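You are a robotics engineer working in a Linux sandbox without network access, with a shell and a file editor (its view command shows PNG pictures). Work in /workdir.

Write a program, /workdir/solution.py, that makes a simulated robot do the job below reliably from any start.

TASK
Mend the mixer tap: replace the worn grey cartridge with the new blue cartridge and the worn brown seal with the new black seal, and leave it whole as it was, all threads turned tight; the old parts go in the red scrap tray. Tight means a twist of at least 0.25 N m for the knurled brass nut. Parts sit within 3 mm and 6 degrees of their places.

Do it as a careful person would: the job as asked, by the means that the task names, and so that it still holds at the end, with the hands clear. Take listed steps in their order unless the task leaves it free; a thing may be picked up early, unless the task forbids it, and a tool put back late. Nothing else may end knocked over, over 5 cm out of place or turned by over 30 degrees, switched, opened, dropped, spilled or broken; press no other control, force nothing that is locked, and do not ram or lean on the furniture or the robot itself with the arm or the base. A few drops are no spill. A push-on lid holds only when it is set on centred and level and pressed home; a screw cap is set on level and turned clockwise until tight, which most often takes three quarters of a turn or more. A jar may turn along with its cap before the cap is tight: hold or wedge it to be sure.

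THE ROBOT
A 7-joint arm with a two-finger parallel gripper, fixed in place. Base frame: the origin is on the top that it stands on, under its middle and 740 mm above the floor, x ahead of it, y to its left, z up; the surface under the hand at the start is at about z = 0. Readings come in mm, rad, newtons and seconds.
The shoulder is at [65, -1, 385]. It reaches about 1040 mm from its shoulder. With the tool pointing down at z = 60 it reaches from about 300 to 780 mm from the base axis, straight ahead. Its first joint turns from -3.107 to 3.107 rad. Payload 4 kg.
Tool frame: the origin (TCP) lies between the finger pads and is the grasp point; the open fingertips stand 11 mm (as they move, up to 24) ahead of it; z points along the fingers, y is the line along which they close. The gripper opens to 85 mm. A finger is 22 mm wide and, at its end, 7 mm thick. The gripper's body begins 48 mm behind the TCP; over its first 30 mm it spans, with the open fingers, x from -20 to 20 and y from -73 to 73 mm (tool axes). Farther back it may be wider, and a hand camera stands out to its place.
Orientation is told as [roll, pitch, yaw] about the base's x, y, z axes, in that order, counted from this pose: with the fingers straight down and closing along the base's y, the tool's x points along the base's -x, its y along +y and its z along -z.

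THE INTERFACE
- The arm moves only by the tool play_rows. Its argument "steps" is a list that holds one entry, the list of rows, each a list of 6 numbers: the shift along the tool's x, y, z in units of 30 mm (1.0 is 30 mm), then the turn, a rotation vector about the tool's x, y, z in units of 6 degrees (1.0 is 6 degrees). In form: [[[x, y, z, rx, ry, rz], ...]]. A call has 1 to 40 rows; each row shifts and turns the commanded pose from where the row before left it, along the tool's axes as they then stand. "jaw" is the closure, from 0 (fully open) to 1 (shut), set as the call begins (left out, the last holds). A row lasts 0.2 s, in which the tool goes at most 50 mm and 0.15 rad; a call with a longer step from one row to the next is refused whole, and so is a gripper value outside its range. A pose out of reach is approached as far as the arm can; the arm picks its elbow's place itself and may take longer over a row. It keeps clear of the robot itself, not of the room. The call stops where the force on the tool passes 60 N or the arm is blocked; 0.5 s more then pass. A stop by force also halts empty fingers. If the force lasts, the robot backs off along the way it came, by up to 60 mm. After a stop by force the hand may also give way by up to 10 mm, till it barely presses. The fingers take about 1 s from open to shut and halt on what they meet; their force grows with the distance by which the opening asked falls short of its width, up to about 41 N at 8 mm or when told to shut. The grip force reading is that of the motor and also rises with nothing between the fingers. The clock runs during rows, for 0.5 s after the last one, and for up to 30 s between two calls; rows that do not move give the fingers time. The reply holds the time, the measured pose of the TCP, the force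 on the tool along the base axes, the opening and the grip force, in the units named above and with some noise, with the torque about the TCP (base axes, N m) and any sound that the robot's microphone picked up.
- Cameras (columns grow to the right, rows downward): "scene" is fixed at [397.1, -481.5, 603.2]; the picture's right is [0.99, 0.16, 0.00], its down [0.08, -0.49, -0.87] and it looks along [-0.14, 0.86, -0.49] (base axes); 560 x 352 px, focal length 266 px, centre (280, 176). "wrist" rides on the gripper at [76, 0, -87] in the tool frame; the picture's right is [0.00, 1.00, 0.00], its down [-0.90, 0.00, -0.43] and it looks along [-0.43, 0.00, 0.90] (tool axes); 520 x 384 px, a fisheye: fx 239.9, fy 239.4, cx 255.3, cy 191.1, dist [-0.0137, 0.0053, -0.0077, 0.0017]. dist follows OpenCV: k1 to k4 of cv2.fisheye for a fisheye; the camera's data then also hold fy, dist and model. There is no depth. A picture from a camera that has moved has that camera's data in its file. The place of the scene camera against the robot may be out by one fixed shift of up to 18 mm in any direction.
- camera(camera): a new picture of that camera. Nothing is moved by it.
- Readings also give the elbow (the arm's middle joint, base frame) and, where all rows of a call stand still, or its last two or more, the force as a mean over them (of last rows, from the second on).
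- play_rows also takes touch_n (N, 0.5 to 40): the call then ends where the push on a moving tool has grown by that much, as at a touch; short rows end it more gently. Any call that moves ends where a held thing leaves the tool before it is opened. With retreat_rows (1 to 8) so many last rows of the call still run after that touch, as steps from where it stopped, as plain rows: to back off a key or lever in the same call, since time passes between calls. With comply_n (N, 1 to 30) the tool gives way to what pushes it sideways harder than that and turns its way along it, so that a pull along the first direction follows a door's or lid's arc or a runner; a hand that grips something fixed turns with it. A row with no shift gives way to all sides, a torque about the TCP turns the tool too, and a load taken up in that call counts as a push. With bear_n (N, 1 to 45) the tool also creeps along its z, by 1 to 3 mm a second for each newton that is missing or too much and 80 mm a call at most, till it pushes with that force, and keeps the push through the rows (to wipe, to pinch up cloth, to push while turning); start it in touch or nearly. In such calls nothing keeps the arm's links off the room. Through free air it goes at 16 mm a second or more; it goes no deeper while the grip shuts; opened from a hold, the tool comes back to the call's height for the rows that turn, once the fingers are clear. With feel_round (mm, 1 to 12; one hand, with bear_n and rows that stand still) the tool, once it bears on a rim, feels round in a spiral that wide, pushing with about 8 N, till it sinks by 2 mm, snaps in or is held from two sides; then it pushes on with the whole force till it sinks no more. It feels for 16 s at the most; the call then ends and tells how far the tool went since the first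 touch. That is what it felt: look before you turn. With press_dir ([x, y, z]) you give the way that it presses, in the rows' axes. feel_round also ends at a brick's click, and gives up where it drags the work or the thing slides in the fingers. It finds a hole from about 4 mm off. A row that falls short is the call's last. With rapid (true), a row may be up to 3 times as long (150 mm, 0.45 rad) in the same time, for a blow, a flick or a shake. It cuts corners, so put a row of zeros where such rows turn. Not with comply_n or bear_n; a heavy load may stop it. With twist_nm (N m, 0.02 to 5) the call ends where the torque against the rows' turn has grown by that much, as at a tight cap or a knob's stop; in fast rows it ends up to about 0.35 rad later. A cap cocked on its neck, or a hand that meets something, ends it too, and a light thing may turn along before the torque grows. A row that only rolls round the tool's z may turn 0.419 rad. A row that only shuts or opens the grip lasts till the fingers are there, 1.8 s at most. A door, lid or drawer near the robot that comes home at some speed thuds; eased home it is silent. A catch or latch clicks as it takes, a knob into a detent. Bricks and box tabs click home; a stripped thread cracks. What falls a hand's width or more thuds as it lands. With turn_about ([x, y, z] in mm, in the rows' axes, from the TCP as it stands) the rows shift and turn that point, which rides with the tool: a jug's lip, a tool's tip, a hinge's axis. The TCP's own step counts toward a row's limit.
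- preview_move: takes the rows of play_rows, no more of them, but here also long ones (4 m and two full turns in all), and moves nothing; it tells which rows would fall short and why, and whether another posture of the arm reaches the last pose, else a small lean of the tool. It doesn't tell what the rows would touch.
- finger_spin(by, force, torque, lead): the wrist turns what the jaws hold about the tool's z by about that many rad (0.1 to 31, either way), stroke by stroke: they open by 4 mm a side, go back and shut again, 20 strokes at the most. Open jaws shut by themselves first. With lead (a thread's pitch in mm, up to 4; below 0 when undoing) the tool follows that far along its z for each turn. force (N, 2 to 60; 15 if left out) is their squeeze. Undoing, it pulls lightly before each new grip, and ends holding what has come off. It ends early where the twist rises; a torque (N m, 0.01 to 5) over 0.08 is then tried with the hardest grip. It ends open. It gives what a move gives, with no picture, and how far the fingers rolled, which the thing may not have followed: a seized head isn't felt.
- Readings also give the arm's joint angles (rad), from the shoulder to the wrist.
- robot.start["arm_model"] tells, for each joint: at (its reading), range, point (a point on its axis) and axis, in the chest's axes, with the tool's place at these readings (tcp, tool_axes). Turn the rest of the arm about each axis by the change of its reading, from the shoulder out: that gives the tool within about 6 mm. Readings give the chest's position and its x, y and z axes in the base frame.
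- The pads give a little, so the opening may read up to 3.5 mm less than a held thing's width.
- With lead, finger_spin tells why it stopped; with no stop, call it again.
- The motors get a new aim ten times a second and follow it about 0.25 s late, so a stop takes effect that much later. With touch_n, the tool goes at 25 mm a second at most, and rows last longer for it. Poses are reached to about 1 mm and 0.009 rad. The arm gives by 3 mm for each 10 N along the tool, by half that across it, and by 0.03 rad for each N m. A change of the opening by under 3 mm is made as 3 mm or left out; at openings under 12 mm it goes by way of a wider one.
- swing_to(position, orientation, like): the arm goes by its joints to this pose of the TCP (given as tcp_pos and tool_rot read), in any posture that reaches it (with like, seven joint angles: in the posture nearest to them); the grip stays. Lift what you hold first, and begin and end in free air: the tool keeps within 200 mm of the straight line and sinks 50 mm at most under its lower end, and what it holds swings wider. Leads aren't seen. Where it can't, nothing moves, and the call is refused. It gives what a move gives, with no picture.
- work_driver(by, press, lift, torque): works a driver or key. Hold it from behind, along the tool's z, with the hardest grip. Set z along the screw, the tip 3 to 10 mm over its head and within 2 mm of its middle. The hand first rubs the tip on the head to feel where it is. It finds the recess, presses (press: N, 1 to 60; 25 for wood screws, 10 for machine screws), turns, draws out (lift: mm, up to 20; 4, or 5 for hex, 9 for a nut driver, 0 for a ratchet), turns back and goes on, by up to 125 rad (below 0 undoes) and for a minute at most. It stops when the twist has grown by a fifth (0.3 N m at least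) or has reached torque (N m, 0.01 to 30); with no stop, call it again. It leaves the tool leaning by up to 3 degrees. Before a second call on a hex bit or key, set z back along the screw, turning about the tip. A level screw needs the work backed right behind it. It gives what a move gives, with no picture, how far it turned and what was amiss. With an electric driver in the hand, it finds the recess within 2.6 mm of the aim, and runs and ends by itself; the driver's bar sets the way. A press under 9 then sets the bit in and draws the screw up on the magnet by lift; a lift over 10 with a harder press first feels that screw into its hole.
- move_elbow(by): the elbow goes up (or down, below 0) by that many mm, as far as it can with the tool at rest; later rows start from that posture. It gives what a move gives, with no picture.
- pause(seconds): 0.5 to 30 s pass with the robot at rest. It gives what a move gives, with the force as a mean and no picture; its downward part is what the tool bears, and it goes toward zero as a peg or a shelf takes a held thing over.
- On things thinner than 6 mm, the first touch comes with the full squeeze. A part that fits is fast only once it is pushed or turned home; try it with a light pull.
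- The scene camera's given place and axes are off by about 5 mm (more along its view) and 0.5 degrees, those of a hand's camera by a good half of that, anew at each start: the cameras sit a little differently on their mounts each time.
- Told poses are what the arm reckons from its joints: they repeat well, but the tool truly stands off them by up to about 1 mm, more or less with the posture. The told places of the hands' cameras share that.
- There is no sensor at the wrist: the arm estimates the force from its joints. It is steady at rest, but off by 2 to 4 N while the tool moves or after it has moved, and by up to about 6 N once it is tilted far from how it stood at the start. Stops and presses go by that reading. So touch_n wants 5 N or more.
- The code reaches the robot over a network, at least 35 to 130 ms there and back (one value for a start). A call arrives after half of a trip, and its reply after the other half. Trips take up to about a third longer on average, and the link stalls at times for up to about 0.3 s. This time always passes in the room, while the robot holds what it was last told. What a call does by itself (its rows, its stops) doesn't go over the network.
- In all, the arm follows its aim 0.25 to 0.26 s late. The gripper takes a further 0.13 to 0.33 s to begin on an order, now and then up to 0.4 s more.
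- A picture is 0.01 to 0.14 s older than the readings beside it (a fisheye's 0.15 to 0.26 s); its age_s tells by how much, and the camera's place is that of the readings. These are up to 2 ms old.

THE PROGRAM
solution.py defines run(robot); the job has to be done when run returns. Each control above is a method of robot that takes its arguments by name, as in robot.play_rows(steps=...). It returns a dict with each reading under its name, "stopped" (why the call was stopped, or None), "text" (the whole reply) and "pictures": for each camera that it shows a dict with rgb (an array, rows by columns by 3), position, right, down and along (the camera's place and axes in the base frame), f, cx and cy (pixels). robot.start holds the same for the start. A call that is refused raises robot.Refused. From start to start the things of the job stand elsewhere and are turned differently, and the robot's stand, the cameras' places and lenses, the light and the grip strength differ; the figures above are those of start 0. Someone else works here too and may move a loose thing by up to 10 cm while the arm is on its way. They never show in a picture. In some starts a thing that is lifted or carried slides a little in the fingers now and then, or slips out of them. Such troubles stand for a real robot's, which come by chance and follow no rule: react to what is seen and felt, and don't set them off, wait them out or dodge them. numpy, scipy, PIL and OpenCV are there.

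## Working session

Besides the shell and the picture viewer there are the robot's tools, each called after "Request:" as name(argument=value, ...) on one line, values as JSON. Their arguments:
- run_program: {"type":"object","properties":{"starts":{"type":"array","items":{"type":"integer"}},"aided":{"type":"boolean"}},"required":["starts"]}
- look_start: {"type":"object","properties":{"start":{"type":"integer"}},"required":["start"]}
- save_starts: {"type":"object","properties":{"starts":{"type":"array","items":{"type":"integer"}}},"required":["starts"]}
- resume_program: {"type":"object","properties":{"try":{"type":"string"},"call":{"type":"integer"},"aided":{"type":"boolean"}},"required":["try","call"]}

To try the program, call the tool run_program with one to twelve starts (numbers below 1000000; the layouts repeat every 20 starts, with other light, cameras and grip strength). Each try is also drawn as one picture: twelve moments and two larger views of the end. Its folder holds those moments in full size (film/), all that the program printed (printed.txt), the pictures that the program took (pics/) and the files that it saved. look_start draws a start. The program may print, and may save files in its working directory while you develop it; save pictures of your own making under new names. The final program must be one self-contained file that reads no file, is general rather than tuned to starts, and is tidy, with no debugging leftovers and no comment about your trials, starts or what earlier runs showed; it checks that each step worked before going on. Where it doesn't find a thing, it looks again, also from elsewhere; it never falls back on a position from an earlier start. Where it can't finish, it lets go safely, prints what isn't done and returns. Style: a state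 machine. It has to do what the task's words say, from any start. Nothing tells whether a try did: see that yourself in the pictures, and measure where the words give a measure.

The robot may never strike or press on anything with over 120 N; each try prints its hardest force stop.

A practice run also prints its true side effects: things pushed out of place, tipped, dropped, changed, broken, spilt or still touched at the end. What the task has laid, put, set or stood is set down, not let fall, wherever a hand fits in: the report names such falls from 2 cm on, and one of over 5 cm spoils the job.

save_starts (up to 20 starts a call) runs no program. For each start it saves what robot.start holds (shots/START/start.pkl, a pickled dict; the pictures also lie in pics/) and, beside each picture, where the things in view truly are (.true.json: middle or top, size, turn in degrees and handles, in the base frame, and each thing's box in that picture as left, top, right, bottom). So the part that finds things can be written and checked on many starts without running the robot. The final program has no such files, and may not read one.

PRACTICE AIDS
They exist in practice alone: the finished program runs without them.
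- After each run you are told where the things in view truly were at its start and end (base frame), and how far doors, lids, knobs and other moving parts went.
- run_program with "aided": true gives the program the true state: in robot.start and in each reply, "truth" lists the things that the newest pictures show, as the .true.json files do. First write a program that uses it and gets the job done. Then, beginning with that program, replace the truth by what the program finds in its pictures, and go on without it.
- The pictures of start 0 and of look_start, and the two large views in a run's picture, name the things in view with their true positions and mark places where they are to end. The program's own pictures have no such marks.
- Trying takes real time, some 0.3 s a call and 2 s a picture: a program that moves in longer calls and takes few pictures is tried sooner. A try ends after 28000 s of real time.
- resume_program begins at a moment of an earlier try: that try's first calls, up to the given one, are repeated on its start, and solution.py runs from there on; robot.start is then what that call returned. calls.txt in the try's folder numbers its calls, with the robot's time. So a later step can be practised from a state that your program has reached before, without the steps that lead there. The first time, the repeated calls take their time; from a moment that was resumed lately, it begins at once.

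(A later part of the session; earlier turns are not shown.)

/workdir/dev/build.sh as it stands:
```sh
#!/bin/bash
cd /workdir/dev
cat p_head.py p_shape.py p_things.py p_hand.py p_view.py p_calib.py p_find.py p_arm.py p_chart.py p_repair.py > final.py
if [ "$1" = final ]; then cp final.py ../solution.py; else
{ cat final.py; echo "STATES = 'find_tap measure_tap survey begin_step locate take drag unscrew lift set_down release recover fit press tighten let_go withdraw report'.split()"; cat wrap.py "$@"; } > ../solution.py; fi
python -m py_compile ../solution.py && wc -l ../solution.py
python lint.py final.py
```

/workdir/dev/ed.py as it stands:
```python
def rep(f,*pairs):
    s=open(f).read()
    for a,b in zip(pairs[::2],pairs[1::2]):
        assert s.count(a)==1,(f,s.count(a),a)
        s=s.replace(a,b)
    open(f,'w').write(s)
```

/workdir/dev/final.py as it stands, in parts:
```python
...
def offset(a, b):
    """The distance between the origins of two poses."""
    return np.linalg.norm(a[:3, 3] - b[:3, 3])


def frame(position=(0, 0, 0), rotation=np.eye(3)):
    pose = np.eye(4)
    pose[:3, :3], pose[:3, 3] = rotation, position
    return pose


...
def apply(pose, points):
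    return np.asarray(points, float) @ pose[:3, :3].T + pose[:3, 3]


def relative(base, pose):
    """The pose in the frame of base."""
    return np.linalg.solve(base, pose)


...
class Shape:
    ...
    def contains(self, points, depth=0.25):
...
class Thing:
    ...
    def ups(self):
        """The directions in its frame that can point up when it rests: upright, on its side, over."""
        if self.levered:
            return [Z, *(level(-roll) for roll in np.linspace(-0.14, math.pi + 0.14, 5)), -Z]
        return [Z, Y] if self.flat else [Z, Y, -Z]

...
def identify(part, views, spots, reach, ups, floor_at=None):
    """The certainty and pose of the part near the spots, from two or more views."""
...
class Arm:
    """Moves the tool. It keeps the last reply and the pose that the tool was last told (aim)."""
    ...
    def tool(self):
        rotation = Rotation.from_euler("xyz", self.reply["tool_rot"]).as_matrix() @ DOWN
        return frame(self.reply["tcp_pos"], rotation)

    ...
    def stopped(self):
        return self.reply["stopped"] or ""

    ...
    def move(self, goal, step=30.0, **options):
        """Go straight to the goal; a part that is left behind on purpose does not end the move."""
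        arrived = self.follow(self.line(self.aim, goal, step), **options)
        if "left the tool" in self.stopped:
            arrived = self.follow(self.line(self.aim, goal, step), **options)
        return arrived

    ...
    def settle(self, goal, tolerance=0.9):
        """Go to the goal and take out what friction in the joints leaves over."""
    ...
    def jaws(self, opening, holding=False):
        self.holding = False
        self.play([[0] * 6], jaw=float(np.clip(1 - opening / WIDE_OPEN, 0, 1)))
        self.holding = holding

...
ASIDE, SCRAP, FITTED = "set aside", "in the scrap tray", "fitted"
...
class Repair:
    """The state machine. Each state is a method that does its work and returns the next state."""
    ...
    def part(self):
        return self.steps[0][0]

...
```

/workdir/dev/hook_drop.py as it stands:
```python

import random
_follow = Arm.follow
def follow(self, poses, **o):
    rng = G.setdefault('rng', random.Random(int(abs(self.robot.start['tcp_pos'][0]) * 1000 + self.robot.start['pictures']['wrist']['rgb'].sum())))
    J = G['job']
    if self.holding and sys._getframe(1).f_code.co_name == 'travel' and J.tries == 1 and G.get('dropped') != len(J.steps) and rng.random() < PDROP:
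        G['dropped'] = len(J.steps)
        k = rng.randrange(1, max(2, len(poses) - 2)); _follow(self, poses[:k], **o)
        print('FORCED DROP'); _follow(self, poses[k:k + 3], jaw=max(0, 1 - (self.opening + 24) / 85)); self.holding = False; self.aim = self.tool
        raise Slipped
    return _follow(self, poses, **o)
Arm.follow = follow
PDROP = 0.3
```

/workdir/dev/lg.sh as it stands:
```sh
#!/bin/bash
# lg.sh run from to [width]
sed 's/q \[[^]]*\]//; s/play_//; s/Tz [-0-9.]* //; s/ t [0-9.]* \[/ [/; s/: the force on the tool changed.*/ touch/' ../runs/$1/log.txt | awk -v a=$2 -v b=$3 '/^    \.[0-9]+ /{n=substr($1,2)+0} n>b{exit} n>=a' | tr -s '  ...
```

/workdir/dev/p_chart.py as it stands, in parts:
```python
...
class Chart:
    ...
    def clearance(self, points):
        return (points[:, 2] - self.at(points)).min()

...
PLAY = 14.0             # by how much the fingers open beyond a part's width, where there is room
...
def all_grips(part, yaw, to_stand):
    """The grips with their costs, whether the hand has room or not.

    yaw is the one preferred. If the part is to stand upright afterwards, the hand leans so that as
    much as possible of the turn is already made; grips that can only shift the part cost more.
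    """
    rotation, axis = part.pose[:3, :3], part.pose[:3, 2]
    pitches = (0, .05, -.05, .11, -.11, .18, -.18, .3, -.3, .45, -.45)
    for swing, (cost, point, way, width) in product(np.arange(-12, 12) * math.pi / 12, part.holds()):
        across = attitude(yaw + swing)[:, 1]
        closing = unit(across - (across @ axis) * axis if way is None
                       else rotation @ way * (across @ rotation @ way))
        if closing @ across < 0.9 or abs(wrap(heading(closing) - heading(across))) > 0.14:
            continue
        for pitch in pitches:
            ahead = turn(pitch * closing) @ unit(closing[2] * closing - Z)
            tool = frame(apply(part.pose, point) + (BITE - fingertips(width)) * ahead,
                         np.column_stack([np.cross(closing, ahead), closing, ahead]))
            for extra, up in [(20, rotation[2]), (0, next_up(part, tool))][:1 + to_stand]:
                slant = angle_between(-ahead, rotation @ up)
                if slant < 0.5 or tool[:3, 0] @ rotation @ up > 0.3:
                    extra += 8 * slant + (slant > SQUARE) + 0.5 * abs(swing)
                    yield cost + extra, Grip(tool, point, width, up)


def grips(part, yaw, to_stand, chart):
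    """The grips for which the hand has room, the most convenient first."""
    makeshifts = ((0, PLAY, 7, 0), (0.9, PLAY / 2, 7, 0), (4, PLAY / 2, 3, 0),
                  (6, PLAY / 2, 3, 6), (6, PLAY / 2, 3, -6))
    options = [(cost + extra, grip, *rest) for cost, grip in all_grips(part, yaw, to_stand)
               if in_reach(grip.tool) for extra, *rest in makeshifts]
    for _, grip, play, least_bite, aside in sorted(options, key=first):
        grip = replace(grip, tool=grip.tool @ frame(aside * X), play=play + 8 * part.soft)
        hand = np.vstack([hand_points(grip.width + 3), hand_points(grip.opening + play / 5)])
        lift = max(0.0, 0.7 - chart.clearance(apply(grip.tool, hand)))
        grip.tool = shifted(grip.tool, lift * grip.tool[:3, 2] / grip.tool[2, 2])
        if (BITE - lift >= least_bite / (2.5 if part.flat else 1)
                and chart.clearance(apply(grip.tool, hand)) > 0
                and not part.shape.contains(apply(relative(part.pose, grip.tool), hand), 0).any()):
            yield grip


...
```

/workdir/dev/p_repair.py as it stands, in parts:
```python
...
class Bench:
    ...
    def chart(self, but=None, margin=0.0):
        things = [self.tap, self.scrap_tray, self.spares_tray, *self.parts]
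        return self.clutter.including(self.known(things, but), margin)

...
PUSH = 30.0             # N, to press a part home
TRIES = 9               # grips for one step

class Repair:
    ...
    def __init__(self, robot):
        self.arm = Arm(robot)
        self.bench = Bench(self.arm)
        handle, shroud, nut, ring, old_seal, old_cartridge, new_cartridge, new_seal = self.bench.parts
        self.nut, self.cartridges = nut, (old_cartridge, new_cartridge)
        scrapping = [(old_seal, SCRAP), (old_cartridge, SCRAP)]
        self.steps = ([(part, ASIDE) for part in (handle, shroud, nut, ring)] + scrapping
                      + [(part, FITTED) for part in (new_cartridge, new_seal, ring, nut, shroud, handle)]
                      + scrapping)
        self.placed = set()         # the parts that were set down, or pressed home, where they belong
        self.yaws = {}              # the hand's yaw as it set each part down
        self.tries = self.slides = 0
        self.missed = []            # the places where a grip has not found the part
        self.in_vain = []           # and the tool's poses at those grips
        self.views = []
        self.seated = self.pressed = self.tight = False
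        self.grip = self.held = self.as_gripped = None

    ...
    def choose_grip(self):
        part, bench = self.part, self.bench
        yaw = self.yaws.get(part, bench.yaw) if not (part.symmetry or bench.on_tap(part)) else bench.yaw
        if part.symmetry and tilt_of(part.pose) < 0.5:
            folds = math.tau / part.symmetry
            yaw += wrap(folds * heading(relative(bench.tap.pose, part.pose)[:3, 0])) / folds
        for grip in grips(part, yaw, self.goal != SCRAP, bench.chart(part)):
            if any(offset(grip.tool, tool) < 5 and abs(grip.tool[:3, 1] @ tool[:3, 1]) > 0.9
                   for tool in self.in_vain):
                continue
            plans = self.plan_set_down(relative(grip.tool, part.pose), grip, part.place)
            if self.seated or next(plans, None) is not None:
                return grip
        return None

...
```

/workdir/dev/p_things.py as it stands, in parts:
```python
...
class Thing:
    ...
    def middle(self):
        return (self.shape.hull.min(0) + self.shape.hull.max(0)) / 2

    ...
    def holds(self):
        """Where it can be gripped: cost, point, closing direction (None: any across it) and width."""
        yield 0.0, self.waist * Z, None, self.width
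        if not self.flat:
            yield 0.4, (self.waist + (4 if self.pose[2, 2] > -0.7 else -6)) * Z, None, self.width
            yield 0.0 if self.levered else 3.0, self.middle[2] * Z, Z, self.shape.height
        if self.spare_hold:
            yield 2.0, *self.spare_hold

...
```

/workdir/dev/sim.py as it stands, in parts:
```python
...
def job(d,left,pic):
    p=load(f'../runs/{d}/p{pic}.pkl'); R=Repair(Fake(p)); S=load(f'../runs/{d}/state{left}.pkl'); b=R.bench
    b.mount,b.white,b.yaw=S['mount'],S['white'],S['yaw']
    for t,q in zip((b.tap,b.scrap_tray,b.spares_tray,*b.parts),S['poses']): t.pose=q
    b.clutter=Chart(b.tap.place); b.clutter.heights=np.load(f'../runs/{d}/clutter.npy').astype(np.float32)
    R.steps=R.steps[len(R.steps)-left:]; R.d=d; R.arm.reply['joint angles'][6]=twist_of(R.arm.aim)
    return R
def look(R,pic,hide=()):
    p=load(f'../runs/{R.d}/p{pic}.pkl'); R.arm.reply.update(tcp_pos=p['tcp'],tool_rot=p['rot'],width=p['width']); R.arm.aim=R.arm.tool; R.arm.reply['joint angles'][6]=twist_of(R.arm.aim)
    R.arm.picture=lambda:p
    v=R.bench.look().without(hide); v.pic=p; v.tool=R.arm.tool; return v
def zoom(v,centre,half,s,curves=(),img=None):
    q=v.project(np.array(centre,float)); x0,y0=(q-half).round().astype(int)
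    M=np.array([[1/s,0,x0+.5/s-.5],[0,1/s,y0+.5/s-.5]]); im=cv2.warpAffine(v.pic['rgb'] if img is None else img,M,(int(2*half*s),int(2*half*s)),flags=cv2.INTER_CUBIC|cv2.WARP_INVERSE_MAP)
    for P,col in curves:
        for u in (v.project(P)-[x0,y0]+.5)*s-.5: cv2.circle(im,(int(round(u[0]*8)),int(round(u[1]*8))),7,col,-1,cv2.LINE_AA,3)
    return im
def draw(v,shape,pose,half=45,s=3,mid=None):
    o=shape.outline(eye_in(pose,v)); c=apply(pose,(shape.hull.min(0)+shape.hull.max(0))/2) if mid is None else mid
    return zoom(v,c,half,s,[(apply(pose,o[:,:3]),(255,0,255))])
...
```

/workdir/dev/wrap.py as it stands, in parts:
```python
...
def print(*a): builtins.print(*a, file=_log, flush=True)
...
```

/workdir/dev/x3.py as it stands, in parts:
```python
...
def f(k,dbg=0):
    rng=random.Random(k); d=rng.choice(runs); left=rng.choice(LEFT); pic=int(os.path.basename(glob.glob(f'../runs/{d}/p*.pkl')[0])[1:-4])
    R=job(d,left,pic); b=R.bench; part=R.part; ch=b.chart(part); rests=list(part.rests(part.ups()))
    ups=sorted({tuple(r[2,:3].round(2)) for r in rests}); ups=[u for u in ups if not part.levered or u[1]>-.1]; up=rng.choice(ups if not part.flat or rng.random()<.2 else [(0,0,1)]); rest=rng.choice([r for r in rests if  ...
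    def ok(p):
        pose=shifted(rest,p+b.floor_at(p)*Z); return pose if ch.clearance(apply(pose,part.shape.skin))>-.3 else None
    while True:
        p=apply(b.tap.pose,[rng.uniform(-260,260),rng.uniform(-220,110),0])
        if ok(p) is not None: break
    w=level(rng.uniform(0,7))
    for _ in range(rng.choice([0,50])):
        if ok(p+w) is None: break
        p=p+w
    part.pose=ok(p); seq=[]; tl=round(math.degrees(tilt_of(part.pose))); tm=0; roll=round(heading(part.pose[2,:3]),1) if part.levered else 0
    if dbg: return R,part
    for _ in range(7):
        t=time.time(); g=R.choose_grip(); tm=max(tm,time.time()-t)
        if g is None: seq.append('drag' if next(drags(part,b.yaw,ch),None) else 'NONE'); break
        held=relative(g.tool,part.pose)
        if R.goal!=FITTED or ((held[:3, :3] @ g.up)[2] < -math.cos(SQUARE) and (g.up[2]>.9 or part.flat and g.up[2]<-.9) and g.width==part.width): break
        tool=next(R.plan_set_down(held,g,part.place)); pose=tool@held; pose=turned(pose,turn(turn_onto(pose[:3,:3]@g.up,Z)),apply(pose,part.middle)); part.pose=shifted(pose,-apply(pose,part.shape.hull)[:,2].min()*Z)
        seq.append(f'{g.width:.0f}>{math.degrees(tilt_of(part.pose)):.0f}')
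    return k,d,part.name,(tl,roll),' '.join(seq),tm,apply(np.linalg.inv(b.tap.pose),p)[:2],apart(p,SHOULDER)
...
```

```bash
cd /workdir/dev; ./lg.sh 038_start204 495 725 170 | grep -E "choose_grip|examine|truth|touch|DRAG|FIT|fit_in|Stopped|jaw': 1.0|preview|TRY|is_bare" | cut -c1-150 | head -80
```

```text
 .498 23 {'touch_n': 10} [-0.5 0.2 96.3] L0.2 F [0.9, -0.3, 4.8] w 50.8 
 .503 7 {'touch_n': 10} [ -0.4 0.1 129.6] L0.2 F [0.5, 0.2, 0.1] w 25.6 stopped in row 7 touch
 examine(handle) -> (0.50 <[-196.2 127.1 25. ] tilt 180 yaw 76>) p518 3.6s
 truth - mine [0.5 0.1 0.5] tilt 180 yaw -56.0 -56
 choose_grip() -> Grip<[-196.2 121.2 31.8] tilt 154 yaw -90> w42+14.0 up[-1. 0.1 0.1] p518 0.2s
 .523 8 {'touch_n': 12} [-195.9 121.5 33.5] L25.9 F [-1.0, 1.0, 0.9] w 56.0 
 .525 1 {'jaw': 1.0} [-196.1 121. 32.3] L25.9 F [0.1, 1.1, 1.3] w 41.6 
 preview None
 is_bare True 0.00 open 0.72 p529
 .531 12 {'touch_n': 7} [-102.3 -231.7 24.7] L70.6 F [-1.2, -1.1, -1.1] w 41.6 stopped in row 11 touch
 examine(handle) -> (0.31 <[-108.6 -230.3 20.8] tilt 90 yaw -97>) p546 13.2s
 truth - mine [ 0.3 -0.1 -1.7] tilt 90 yaw 133.0 132
 choose_grip() -> Grip<[-116.5 -229.3 35.3] tilt 170 yaw 173> w42+7.0 up[0. 0. 1.] p546 0.1s
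 .551 9 {'touch_n': 12} [-119.1 -228.5 49.2] L10.0 F [2.2, 1.9, 0.4] w 49.1 stopped in row 9 touch
 examine(handle) -> (0.29 <[-108.5 -230.4 20.8] tilt 90 yaw -97>) p565 13.4s
 truth - mine [ 0.4 0.8 -1.1] tilt 90 yaw 133.0 132
 choose_grip() -> Grip<[-120.9 -229. 36.1] tilt 180 yaw -97> w25.0+14.0 up[-1. 0.1 0. ] p565 0.2s
 .572 9 {'touch_n': 12} [-121. -229.1 35.3] L0.2 F [-0.1, 0.8, 0.5] w 39.6 
 .573 1 {'jaw': 1.0} [-120.9 -229.2 35.3] L0.2 F [-0.4, 0.5, 0.6] w 24.8 
 is_bare True 0.00 open 1.00 p576
 .578 12 {'touch_n': 7} [-124.3 -249.5 35.5] L0.2 F [1.6, 0.0, 2.1] w 24.8 stopped in row 9 touch
 examine(handle) -> (0.28 <[-111.3 -250.9 20.8] tilt 90 yaw -98>) p593 13.2s
 truth - mine [ 0.2 0. -1.7] tilt 90 yaw 132.0 130
 choose_grip() -> Grip<[-119.3 -249.7 35.3] tilt 170 yaw 172> w42+7.0 up[0. 0. 1.] p593 0.1s
 .598 9 {'touch_n': 12} [-122.4 -249. 49.4] L10.1 F [1.5, -0.3, 1.9] w 49.1 stopped in row 9 touch
 examine(handle) -> (0.32 <[-111.4 -251. 20.8] tilt 90 yaw -98>) p612 12.8s
 truth - mine [ 0.2 0.7 -1.4] tilt 90 yaw 132.0 130
 choose_grip() -> Grip<[-123.8 -249.2 36.1] tilt 180 yaw -98> w25.0+14.0 up[-1. 0.1 0. ] p612 0.1s
 .618 9 {'touch_n': 12} [-124.5 -249.8 35. ] L0.1 F [1.4, 0.8, 1.0] w 39.2 
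 .620 1 {'jaw': 1.0} [-124.3 -249.6 36.3] L0.1 F [0.0, 0.6, 0.3] w 24.8 
 is_bare True 0.00 open 1.00 p623
 .625 12 {'touch_n': 7} [-124.6 -269.8 36.1] L0.1 F [0.8, 2.7, 0.0] w 24.8 stopped in row 10 touch
 examine(handle) -> (0.28 <[-112.2 -271. 20.8] tilt 90 yaw -100>) p640 14.3s
 truth - mine [ 0.1 0.6 -1.5] tilt 90 yaw 131.0 129
 choose_grip() -> Grip<[-121.9 -269.4 35.6] tilt 163 yaw 170> w42+7.0 up[0. 0. 1.] p640 0.1s
 .645 10 {'touch_n': 12} [-126.1 -269.6 50.1] L17.2 F [0.0, 1.2, 2.3] w 49.1 stopped in row 10 touch
 examine(handle) -> (0.29 <[-112.1 -271.6 20.8] tilt 90 yaw -100>) p659 12.4s
 truth - mine [ 0.6 0.3 -1.4] tilt 90 yaw 131.0 129
 choose_grip() -> Grip<[-124.4 -269.5 36.1] tilt 180 yaw -100> w25.0+14.0 up[-1. 0.1 0. ] p659 0.1s
DRAG [handle] call 659 t 1030.1
 .660 1 {'jaw': 1.0} [-158.8 -238.5 125.1] L0.3 F [1.2, 0.4, 0.5] w 0.0 
 .662 8 {'touch_n': 7} [-126.1 -238.4 51.5] L0.3 F [-0.9, 0.1, 0.2] w 0.0 
 examine(handle) -> (0.40 <[-140.1 -264. 25. ] tilt 180 yaw 3>) p672 4.2s
 truth - mine [-0.8 1.4 0.5] tilt 180 yaw -128.0 -128
 choose_grip() -> Grip<[-135. -267. 25.8] tilt 154 yaw -30> w42+14.0 up[1. 0.1 0.1] p672 0.3s
 .677 9 {'touch_n': 12} [-135.4 -267.2 25.5] L25.6 F [-0.3, -0.3, 0.9] w 56.0 
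 .678 1 {'jaw': 1.0} [-136.2 -268.2 27.8] L25.9 F [0.4, -0.1, 3.9] w 41.6 
 preview None
 is_bare True 0.00 open 0.95 p682
 .684 12 {'touch_n': 7} [-119.7 -231.7 28.4] L74.8 F [-0.7, 0.0, 0.2] w 41.2 stopped in row 12 touch
 examine(handle) -> (0.30 <[-123.7 -234.5 20.8] tilt 90 yaw -104>) p699 12.9s
 truth - mine [-0.2 0.8 -1.7] tilt 90 yaw 123.0 125
 choose_grip() -> Grip<[-131.5 -232.6 35.3] tilt 170 yaw 166> w42+7.0 up[0. 0. 1.] p699 0.1s
 .704 9 {'touch_n': 12} [-131.3 -232.1 34.6] L10.4 F [0.6, 1.0, 0.1] w 49.1 
 .705 1 {'jaw': 1.0} [-131.3 -232.2 35.1] L10.5 F [0.9, 1.5, 0.2] w 41.6 
 preview None
 is_bare True 0.00 open 0.69 p709
 .711 12 {'touch_n': 7} [-115.4 -215. 18.3] L68.3 F [0.2, 0.3, -1.1] w 41.6 stopped in row 9 touch
 examine(handle) -> (0.54 <[-119.1 -225.6 0. ] tilt 0 yaw -17>) p720 4.1s
Stopped: the handle does not get fitted.
```

```bash
cd /workdir/dev; cat > y2.py <<'E'
from sim import *
R=job('038_start204',3,546); b=R.bench; part=R.part; ims=[]
ps=sorted(int(os.path.basename(p)[1:-4]) for p in glob.glob('../runs/038_start204/p[0-9]*.pkl')); ps=[p for p in ps if 535<p<551]+[571]
vs=[look(R,p) for p in ps]; c=[t for t in vs[0].pic['truth'] if 'handle' in t['name']][0]; print(c)
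s,pose=identify(part,vs[:4],[np.array(c['centre'])*[1,1,0]],20,part.ups(),b.floor_at)
cv2.imwrite('/tmp/a.png',np.vstack([np.hstack([zoom(v,c['centre'],70,2.2)[...,::-1] for v in vs[:4]]),np.hstack([draw(v,part.shape,pose,70,2.2,np.array(c['centre']))[...,::-1] for v in vs[:4]])]))
E
python y2.py
```

```text
{'name': 'mixer handle', 'centre': [455.0, 414.0, 16.0], 'size': [42.0, 104.0, 25.0], 'yaw': 133.0, 'tilt': 90, 'foot_top_z': [-12.0, 45.0]}
```

View /tmp/a.png

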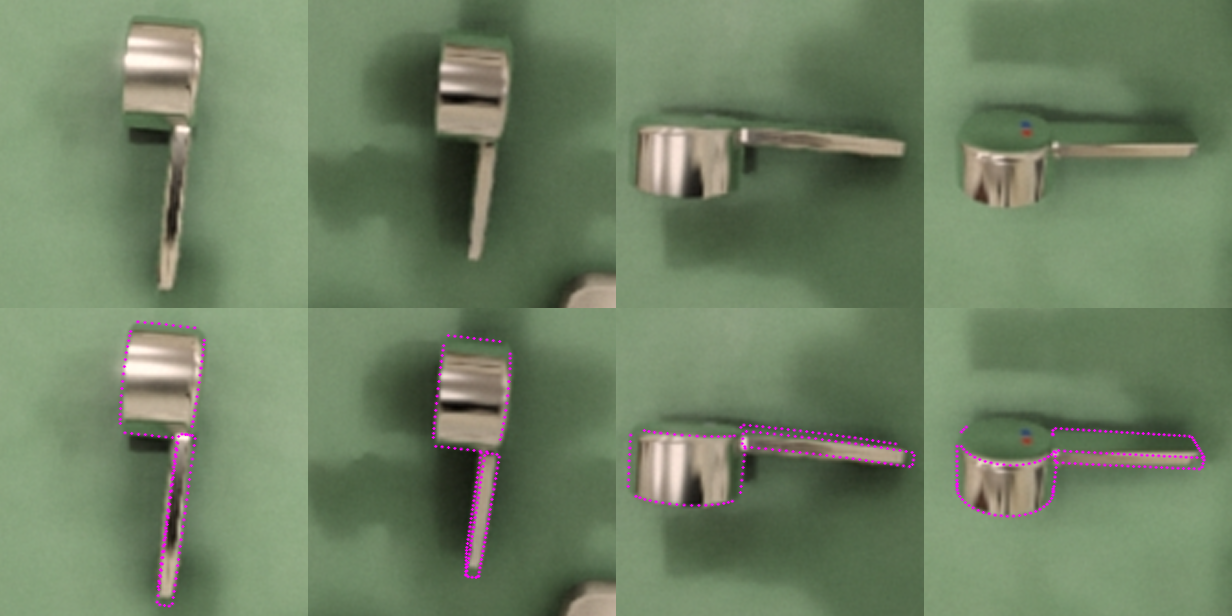

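```bash
cd /workdir/dev; ./lg.sh 038_start204 547 552 170; cat final.py > ../solution.py; cat >> ../solution.py <<'E'

def run(robot):
    np.set_printoptions(precision=2, suppress=True)
    a = Arm(robot)
    def show(tag): print(tag, relative(top, a.tool)[:3, 3], a.height, a.reply['ft_force'], a.opening, a.stopped[:20], [t['centre'] for t in a.reply.get('truth') or [] if 'handle' in t['name']])
    top = a.aim.copy(); show('start'); print(top[:3, :3])
    for op, dx, dy in ((56, -6, 0), (49, -6, 0), (49, -3, 0), (56, -3, 0), (49, -1.5, 0), (60, 0, 0), (56, 0, 0), (49, 0, 0)):
        a.jaws(op); t = top @ frame([dx, dy, 0]); a.settle(t); t = t @ frame((t[2, 3] - 35.3) / -t[2, 2] * Z)
        a.move(t, 5, touch_n=8); show((op, dx, dy)); a.move(top @ frame([dx, dy, 0]))
E
```

```text
 .547 1 {'jaw': 0.42} [-156.8 -198.4 124.8] L0.2 F [0.6, -0.2, -0.8] w 49.1 
 .548 4 [-123.7 -228.8 79.4] L10.3 F [1.0, 0.5, 1.1] w 49.1 
 .549 1 [-124.1 -228.1 79.3] L10.3 F [1.3, 0.7, 1.3] w 49.1 
 T [-117.4 -198.7 16. ] tilt 90 yaw 133.0 [-12.0, 45.0]
 L[take] handle 0.23 <[-108.9 -230.4 20.8] tilt 90 yaw -96>
 .551 9 {'touch_n': 12} [-119.1 -228.5 49.2] L10.0 F [2.2, 1.9, 0.4] w 49.1 stopped in row 9 touch
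 .552 2 [-123.7 -228.3 79.7] L10.0 F [0.4, 0.3, 0.0] w 49.1 
LOCATE [handle] call 552 t 847.5
```

Request:
resume_program(try="038_start204", call=550, aided=true)

```text
start 204: the program ran to its end; ended at 883 s after 28 calls; force stops 0; side effects: none; picture: runs/039_start204/film.png
truly, at the start (base frame, mm): new blue cartridge middle [609.0, 398.0, 40.0], turned -137.0 degrees; new black seal middle [652.0, 437.0, 8.0], turned -137.0 degrees; chrome shroud middle [526.0, 194.0, 87.0], turned -131.0 degrees; mixer handle middle [503.0, 215.0, 119.0], turned -131.0 degrees; red scrap tray top [386.0, 65.0, 4.0], turned -131.0 degrees; red scrap tray middle [386.0, 65.0, 8.0], turned -131.0 degrees; tap leaflet middle [759.0, 108.0, 133.0], turned -142.0 degrees
truly, at the end (base frame, mm): new blue cartridge middle [526.0, 195.0, 89.0], turned -131.0 degrees; chrome shroud middle [527.0, 195.0, 87.0], turned -132.0 degrees; mixer handle middle [456.0, 415.0, 16.0], turned 133.0 degrees; worn grey cartridge middle [363.0, 58.0, 40.0], turned -131.0 degrees; worn brown seal middle [405.0, 74.0, 8.0], turned -134.0 degrees; red scrap tray top [386.0, 65.0, 4.0], turned -131.0 degrees; spares tray middle [631.0, 418.0, 8.0], turned -137.0 degrees; red scrap tray middle [386.0, 65.0, 8.0], turned -131.0 degrees
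start [-0.  0. -0.] 79.3 [1.3, 0.7, 1.3] 49.1  [[455.0, 414.0, 16.0]]
[[ 0.73  0.67 -0.14]
 [ 0.66 -0.74 -0.12]
 [-0.18 -0.   -0.98]]
(56, -6, 0) [-5.98 -0.45 46.02] 35.1 [1.6, 0.4, 0.1] 56.3  [[455.0, 414.0, 16.0]]
(49, -6, 0) [-5.49 -0.4  45.93] 35.1 [1.0, 0.9, 0.1] 49.1  [[455.0, 414.0, 16.0]]
(49, -3, 0) [-3.34 -0.53 45.13] 35.5 [0.4, 1.4, 0.7] 49.1  [[455.0, 414.0, 16.0]]
(56, -3, 0) [-3.26 -0.38 45.52] 35.1 [0.6, 1.4, 1.5] 56.3  [[455.0, 414.0, 16.0]]
(49, -1.5, 0) [-2.38 -0.29 45.56] 34.9 [0.8, -0.4, 0.2] 49.1  [[455.0, 414.0, 16.0]]
(60, 0, 0) [-0.44 -0.4  45.21] 34.9 [2.4, -0.7, 1.3] 60.5  [[455.0, 414.0, 16.0]]
(56, 0, 0) [ 0.09 -0.63 45.42] 34.6 [0.9, 0.7, 0.9] 56.3  [[455.0, 414.0, 16.0]]
(49, 0, 0) [-0.76 -0.23 45.78] 34.4 [-0.3, 0.5, 0.8] 49.1  [[456.0, 415.0, 16.0]]
```

```bash
cd /workdir/dev; cat > e17.py <<'E'
from ed import rep
rep('p_chart.py',
'''def grips(part''','''def fouls(part, tool, hand):
    """Whether the hand would meet the part before it shuts; a lever is given a wide berth."""
    berth = 4.5 * part.levered * X
    return part.shape.contains(apply(relative(part.pose, tool), [hand - berth, hand + berth]), 0).any()


def grips(part''',
'''                  (6, PLAY / 2, 3, 6), (6, PLAY / 2, 3, -6))
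''','''                  *((abs(aside), PLAY / 2, 3, aside) for aside in (6, -6, 9, -9)))
''',
'''                and chart.clearance(apply(grip.tool, hand)) > 0
                and not part.shape.contains(apply(relative(part.pose, grip.tool), hand), 0).any()):
''','''                and chart.clearance(apply(grip.tool, hand)) > 0 and not fouls(part, grip.tool, hand)):
''')
rep('p_repair.py','TRIES = 9 ','TRIES = 15',
'''offset(grip.tool, tool) < 5 and''','''offset(grip.tool, tool) < 2.8 and''',
'''                self.in_vain = []
                if part''','''                self.missed, self.in_vain = [], []
                if part''')
E
python e17.py; ./build.sh hook_drop.py; sed -i "s/seq.append(f'{g.width:.0f}>{math.degrees(tilt_of(part.pose)):.0f}')/seq.append(f'{g.width:.0f}>{math.degrees(tilt_of(part.pose)):.0f}'+(f'(a{apply(held,g.point)[0]:.0f} g{apply(tool@held,part.shape.hull)[:,2].min():.0f} t{math.degrees(tilt_of(tool@held)):.0f})' if len(sys.argv)>3 else ''))/" x3.py; time timeout 570 python x3.py 50 [3] v
```

```text
2033 ../solution.py
unused globals set()
unused attrs set()
long lines []multiprocessing.pool.RemoteTraceback: 
"""
Traceback (most recent call last):
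  File "/workdir/dev/x3.py", line 14, in f
    if ok(p) is not None: break
       ~~^^^
  File "/workdir/dev/x3.py", line 11, in ok
    pose=shifted(rest,p+b.floor_at(p)*Z); return pose if ch.clearance(apply(pose,part.shape.skin))>-.3 else None
                        ~~~~~~~~~~^^^
TypeError: Bench.floor_at() missing 1 required positional argument: 'point'
"""

The above exception was the direct cause of the following exception:

Traceback (most recent call last):
  File "/workdir/dev/x3.py", line 30, in <module>
    r=pmap(f,range(int(sys.argv[1]))); from collections import Counter
  File "/workdir/dev/sim.py", line 33, in pmap
    with Pool(2) as P: return [r for r in P.map(f,jobs,1) if r is not None]
                                          ~~~~~^^^^^^^^^^
TypeError: Bench.floor_at() missing 1 required positional argument: 'point'

real	0m1.792s
user	0m2.878s
sys	0m0.201s
```

```bash
cd /workdir/dev; sed -i 's/b.floor_at(p)/b.floor_at(part,p)/' x3.py; time timeout 570 python x3.py 50 [3] v
```

```text
('handle', (0, 0.0)) {'': 12, 'drag': 1, '42>0(a6 g0 t0)': 1} t 1.6
('handle', (90, 0.1)) {'25>90(a0 g0 t90) 25>90(a0 g0 t90) 25>90(a-0 g0 t90) 25>90(a-0 g0 t90) 25>90(a-0 g0 t90) 25>90(a-0 g0 t90) 25>90(a0 g0 t90)': 1, '25>90(a-0 g0 t90) 25>90(a-0 g0 t90) 25>90(a-0 g0 t90) 25>90(a-0 g0 t90) 25>90(a-0 g0 t90) 25>90(a-0 g0 t90) 25>90(a-0 g0 t90)': 2, '25>90(a0 g-0 t90) 25>90(a-0 g0 t90) 25>90(a-0 g0 t90) 25>90(a-0 g-0 t90) 25>90(a-0 g0 t90) 25>90(a-0 g-0 t90) 25>90(a-0 g0 t90)': 1, '42>0(a9 g7 t11)': 1, '25>90(a0 g0 t90) 25>90(a-0 g0 t90) 25>90(a-0 g0 t90) 25>90(a-0 g0 t90) 25>90(a-0 g0 t90) 25>90(a-0 g0 t90) 25>90(a-0 g0 t90)': 3, '25>90(a-0 g0 t90) 25>90(a-0 g0 t90) 25>90(a0 g0 t90) 25>90(a0 g0 t90) 25>90(a0 g0 t90) 25>90(a0 g0 t90) 25>90(a0 g0 t90)': 1, '25>90(a-0 g0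 t90) 25>90(a-0 g0 t90) 25>90(a-0 g0 t90) 25>90(a0 g0 t90) 25>90(a-0 g0 t90) 25>90(a0 g0 t90) 25>90(a0 g0 t90)': 1, '25>90(a-0 g-0 t90) 25>90(a0 g0 t90) 25>90(a0 g0 t90) 25>90(a0 g0 t90) 25>90(a0 g0 t90) 25>90(a0 g0 t90) 25>90(a0 g0 t90)': 1, '25>90(a0 g-0 t90) 25>90(a0 g0 t90) 25>90(a0 g0 t90) 25>90(a0 g-0 t90) 25>90(a0 g0 t90) 25>90(a0 g0 t90) 25>90(a0 g0 t90)': 1} t 0.3
('handle', (90, 3.0)) {'25>90(a-0 g0 t90) 25>90(a0 g0 t90) 25>90(a0 g0 t90) 25>90(a0 g0 t90) 25>90(a0 g0 t90) 25>90(a0 g0 t90) 25>90(a0 g0 t90)': 2, '25>90(a0 g0 t90) 25>90(a-0 g0 t90) 25>90(a-0 g0 t90) 25>90(a-0 g0 t90) 25>90(a-0 g0 t90) 25>90(a-0 g0 t90) 25>90(a-0 g0 t90)': 2, '25>90(a0 g0 t90) 25>90(a0 g0 t90) 25>90(a0 g0 t90) 25>90(a0 g0 t90) 25>90(a0 g0 t90) 25>90(a-0 g0 t90) 25>90(a-0 g0 t90)': 1, '25>90(a0 g-0 t90) 25>90(a-0 g0 t90) 25>90(a-0 g0 t90) 25>90(a-0 g0 t90) 25>90(a-0 g0 t90) 25>90(a-0 g0 t90) 25>90(a-0 g0 t90)': 1, '25>90(a-0 g0 t90) 25>90(a-0 g0 t90) 25>90(a-0 g0 t90) 25>90(a-0 g0 t90) 25>90(a-0 g0 t90) 25>90(a-0 g0 t90) 25>90(a-0 g0 t90)': 3, '25>90(a0 g0 t90) 25>90(a0 g0 t90) 25>90(a-0 g0 t90) 25>90(a-0 g0 t90) 25>90(a-0 g0 t90) 25>90(a-0 g0 t90) 25>90(a-0 g0 t90)': 1, '25>90(a-0 g0 t90) 25>90(a0 g-0 t90) 25>90(a0 g0 t90) 25>90(a0 g-0 t90) 25>90(a0 g0 t90) 25>90(a0 g-0 t90) 25>90(a0 g0 t90)': 1, '25>90(a0 g0 t90) 25>90(a-0 g0 t90) 25>90(a-0 g0 t90) 25>90(a-0 g-0 t90) 25>90(a-0 g0 t90) 25>90(a-0 g0 t90) 25>90(a-0 g0 t90)': 1} t 0.2
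('handle', (180, 3.1)) {'42>84(a-0 g7 t88) 42>0(a9 g8 t9)': 1, '42>84(a0 g11 t89) 42>0(a9 g5 t18)': 1, '42>84(a0 g0 t86) 42>0(a9 g8 t9)': 1, '42>84(a-0 g9 t88) 42>0(a9 g8 t9)': 2, '42>84(a-0 g0 t86) 42>0(a9 g8 t9)': 2, '42>84(a0 g9 t88) 42>0(a9 g8 t9)': 1, '42>84(a0 g0 t85) 42>0(a9 g5 t18)': 1, '42>84(a0 g-0 t86) 42>0(a9 g8 t9)': 1, '42>84(a0 g0 t94) 42>0(a9 g2 t26)': 1, '42>84(a0 g11 t89) 42>0(a9 g8 t9)': 1} t 0.3
(0, '027_start18', 'handle', (90, 3.0), '25>90(a-0 g0 t90) 25>90(a0 g0 t90) 25>90(a0 g0 t90) 25>90(a0 g0 t90) 25>90(a0 g0 t90) 25>90(a0 g0 t90) 25>90(a0 g0 t90)')
(2, '027_start10', 'handle', (90, 3.0), '25>90(a0 g0 t90) 25>90(a-0 g0 t90) 25>90(a-0 g0 t90) 25>90(a-0 g0 t90) 25>90(a-0 g0 t90) 25>90(a-0 g0 t90) 25>90(a-0 g0 t90)')
(4, '027_start13', 'handle', (90, 3.0), '25>90(a0 g0 t90) 25>90(a0 g0 t90) 25>90(a0 g0 t90) 25>90(a0 g0 t90) 25>90(a0 g0 t90) 25>90(a-0 g0 t90) 25>90(a-0 g0 t90)')
(5, '027_start15', 'handle', (90, 3.0), '25>90(a0 g-0 t90) 25>90(a-0 g0 t90) 25>90(a-0 g0 t90) 25>90(a-0 g0 t90) 25>90(a-0 g0 t90) 25>90(a-0 g0 t90) 25>90(a-0 g0 t90)')
(7, '027_start16', 'handle', (90, 0.1), '25>90(a0 g0 t90) 25>90(a0 g0 t90) 25>90(a-0 g0 t90) 25>90(a-0 g0 t90) 25>90(a-0 g0 t90) 25>90(a-0 g0 t90) 25>90(a0 g0 t90)')
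(8, '027_start13', 'handle', (90, 0.1), '25>90(a-0 g0 t90) 25>90(a-0 g0 t90) 25>90(a-0 g0 t90) 25>90(a-0 g0 t90) 25>90(a-0 g0 t90) 25>90(a-0 g0 t90) 25>90(a-0 g0 t90)')
(10, '027_start10', 'handle', (90, 0.1), '25>90(a0 g-0 t90) 25>90(a-0 g0 t90) 25>90(a-0 g0 t90) 25>90(a-0 g-0 t90) 25>90(a-0 g0 t90) 25>90(a-0 g-0 t90) 25>90(a-0 g0 t90)')
(15, '027_start13', 'handle', (90, 3.0), '25>90(a-0 g0 t90) 25>90(a-0 g0 t90) 25>90(a-0 g0 t90) 25>90(a-0 g0 t90) 25>90(a-0 g0 t90) 25>90(a-0 g0 t90) 25>90(a-0 g0 t90)')
(16, '027_start16', 'handle', (90, 0.1), '25>90(a0 g0 t90) 25>90(a-0 g0 t90) 25>90(a-0 g0 t90) 25>90(a-0 g0 t90) 25>90(a-0 g0 t90) 25>90(a-0 g0 t90) 25>90(a-0 g0 t90)')
(18, '027_start12', 'handle', (90, 0.1), '25>90(a-0 g0 t90) 25>90(a-0 g0 t90) 25>90(a0 g0 t90) 25>90(a0 g0 t90) 25>90(a0 g0 t90) 25>90(a0 g0 t90) 25>90(a0 g0 t90)')
(20, '027_start12', 'handle', (90, 3.0), '25>90(a0 g0 t90) 25>90(a0 g0 t90) 25>90(a-0 g0 t90) 25>90(a-0 g0 t90) 25>90(a-0 g0 t90) 25>90(a-0 g0 t90) 25>90(a-0 g0 t90)')
(21, '027_start12', 'handle', (90, 0.1), '25>90(a-0 g0 t90) 25>90(a-0 g0 t90) 25>90(a-0 g0 t90) 25>90(a0 g0 t90) 25>90(a-0 g0 t90) 25>90(a0 g0 t90) 25>90(a0 g0 t90)')
(22, '027_start12', 'handle', (90, 3.0), '25>90(a-0 g0 t90) 25>90(a0 g0 t90) 25>90(a0 g0 t90) 25>90(a0 g0 t90) 25>90(a0 g0 t90) 25>90(a0 g0 t90) 25>90(a0 g0 t90)')
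(23, '027_start15', 'handle', (90, 3.0), '25>90(a-0 g0 t90) 25>90(a0 g-0 t90) 25>90(a0 g0 t90) 25>90(a0 g-0 t90) 25>90(a0 g0 t90) 25>90(a0 g-0 t90) 25>90(a0 g0 t90)')
(26, '027_start13', 'handle', (90, 0.1), '25>90(a0 g0 t90) 25>90(a-0 g0 t90) 25>90(a-0 g0 t90) 25>90(a-0 g0 t90) 25>90(a-0 g0 t90) 25>90(a-0 g0 t90) 25>90(a-0 g0 t90)')
(31, '027_start10', 'handle', (90, 3.0), '25>90(a0 g0 t90) 25>90(a-0 g0 t90) 25>90(a-0 g0 t90) 25>90(a-0 g0 t90) 25>90(a-0 g0 t90) 25>90(a-0 g0 t90) 25>90(a-0 g0 t90)')
(36, '027_start16', 'handle', (90, 3.0), '25>90(a-0 g0 t90) 25>90(a-0 g0 t90) 25>90(a-0 g0 t90) 25>90(a-0 g0 t90) 25>90(a-0 g0 t90) 25>90(a-0 g0 t90) 25>90(a-0 g0 t90)')
(38, '027_start18', 'handle', (90, 3.0), '25>90(a0 g0 t90) 25>90(a-0 g0 t90) 25>90(a-0 g0 t90) 25>90(a-0 g-0 t90) 25>90(a-0 g0 t90) 25>90(a-0 g0 t90) 25>90(a-0 g0 t90)')
(39, '027_start13', 'handle', (90, 0.1), '25>90(a-0 g0 t90) 25>90(a-0 g0 t90) 25>90(a-0 g0 t90) 25>90(a-0 g0 t90) 25>90(a-0 g0 t90) 25>90(a-0 g0 t90) 25>90(a-0 g0 t90)')
(45, '027_start15', 'handle', (90, 0.1), '25>90(a-0 g-0 t90) 25>90(a0 g0 t90) 25>90(a0 g0 t90) 25>90(a0 g0 t90) 25>90(a0 g0 t90) 25>90(a0 g0 t90) 25>90(a0 g0 t90)')
(46, '027_start11', 'handle', (90, 3.0), '25>90(a-0 g0 t90) 25>90(a-0 g0 t90) 25>90(a-0 g0 t90) 25>90(a-0 g0 t90) 25>90(a-0 g0 t90) 25>90(a-0 g0 t90) 25>90(a-0 g0 t90)')
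(47, '027_start16', 'handle', (90, 0.1), '25>90(a0 g0 t90) 25>90(a-0 g0 t90) 25>90(a-0 g0 t90) 25>90(a-0 g0 t90) 25>90(a-0 g0 t90) 25>90(a-0 g0 t90) 25>90(a-0 g0 t90)')
(49, '027_start11', 'handle', (90, 0.1), '25>90(a0 g-0 t90) 25>90(a0 g0 t90) 25>90(a0 g0 t90) 25>90(a0 g-0 t90) 25>90(a0 g0 t90) 25>90(a0 g0 t90) 25>90(a0 g0 t90)')
real	0m30.333s
user	0m59.111s
sys	0m0.299s
```

```bash
cd /workdir/dev; cat > e18.py <<'E'
from ed import rep
rep('p_chart.py',
'''                  *((abs(aside), PLAY / 2, 3, aside) for aside in (6, -6, 9, -9)))
''','''                  (6, PLAY / 2, 3, 6), (6, PLAY / 2, 3, -6))
''',
'''                if slant < 0.5 or tool[:3, 0] @ rotation @ up > 0.3:
''','''                if slant < 0.5 or tool[:3, 0] @ rotation @ up > 0.3 or (part.levered and way is Z):
''')
rep('p_things.py',
'''            yield 0.0 if self.levered else 3.0, self.middle[2] * Z, Z, self.shape.height
''','''            upper_rim = 18 * self.pose[2, :3] * self.levered
            yield 0.0 if self.levered else 3.0, self.middle[2] * Z + upper_rim, Z, self.shape.height
''')
E
python e18.py; ./build.sh hook_drop.py; timeout 570 python x3.py 50 [3] v | sed 's/a-0/a0/g; s/g-0/g0/g' | cut -c1-700 | head -12; cat mkresume.py
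```

```text
2034 ../solution.py
unused globals set()
unused attrs set()
long lines []
('handle', (0, 0.0)) {'': 12, 'drag': 1, '42>0(a6 g0 t0)': 1} t 1.2
('handle', (90, 0.1)) {'25>0(a0 g0 t30)': 6, '25>0(a0 g0 t38)': 1, '25>0(a0 g0 t30)': 3, '25>0(a0 g0 t38)': 1, '25>0(a0 g1 t30)': 1} t 0.3
('handle', (90, 3.0)) {'25>0(a0 g0 t30)': 4, '25>0(a0 g0 t30)': 5, '25>0(a0 g0 t38)': 1, '25>0(a0 g1 t30)': 1, '25>0(a0 g0 t38)': 1} t 0.3
('handle', (180, 3.1)) {'42>84(a0 g7 t88) drag': 1, '42>84(a0 g11 t89) drag': 2, '42>84(a0 g0 t86) drag': 1, '42>84(a0 g9 t88) drag': 2, '42>84(a0 g0 t86) drag': 2, '42>84(a0 g9 t88) drag': 1, '42>84(a0 g0 t85) drag': 1, '42>84(a0 g0 t86) drag': 1, '42>84(a0 g0 t94) drag': 1} t 0.5
import sys,pickle,zlib,base64,numpy as np
from tools import load
d,left=sys.argv[1],int(sys.argv[2]); S=load(f'../runs/{d}/state{left}.pkl')
S={k:(v.tolist() if isinstance(v,(np.ndarray,np.floating)) else v) for k,v in S.items()}; S['poses']=[None if p is None else p.tolist() for p in S['poses']]
c=base64.b64encode(zlib.compress(np.load(f'../runs/{d}/clutter.npy').tobytes(),9))
open('hook_resume.py','w').write(f'''
import zlib, base64
S={S!r}
C={c!r}
def run(robot):
    P = Proxy(robot); P.start = dict(robot.pause(seconds=0.5)); P.start['pictures'] = robot.camera(camera='wrist')['pictures']; G['n'] = S['call'] + 2
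    R = G['job'] = Repair(P); b = R.bench
    b.mount, b.white, b.yaw = np.array(S['mount']), np.array(S['white']), S['yaw']
    for t, q in zip((b.tap, b.scrap_tray, b.spares_tray, *b.parts), S['poses']): t.pose = None if q is None else np.array(q)
    b.clutter = Chart(b.tap.place); b.clutter.heights = np.frombuffer(zlib.decompress(base64.b64decode(C)), np.uint16).reshape(800, 800).astype(np.float32)
    R.steps = R.steps[len(R.steps) - S['left']:][:NSTEPS]; R.placed = {{p for p in b.parts if p.name in S['placed']}}
    if 'aim' in S: R.arm.aim = np.array(S['aim'])
    R.find_tap = lambda: R.begin_step
    try: R.run()
    except Exception: print(traceback.format_exc()); raise
    builtins.print('left', len(R.steps))
NSTEPS = {sys.argv[3] if len(sys.argv)>3 else 99}
'''); print('resume at call',S['call'])
```

```bash
cd /workdir/dev; python - <<'E'
from ed import rep
rep('p_things.py','''upper_rim = 18 * self.pose[2, :3] * self.levered''','''upper_rim = self.pose[2, :3] * [18, 18, 0] * self.levered''')
E
cat > hook_cycle.py <<'E'

PDROP = 0.9
_init = Repair.__init__
def init(s, robot):
    _init(s, robot); h = s.bench.parts[0]
    s.steps = [(h, ASIDE), (h, FITTED)] * 4
Repair.__init__ = init
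E
./build.sh hook_drop.py hook_cycle.py
```

```text
2041 ../solution.py
unused globals set()
unused attrs set()
long lines []
```

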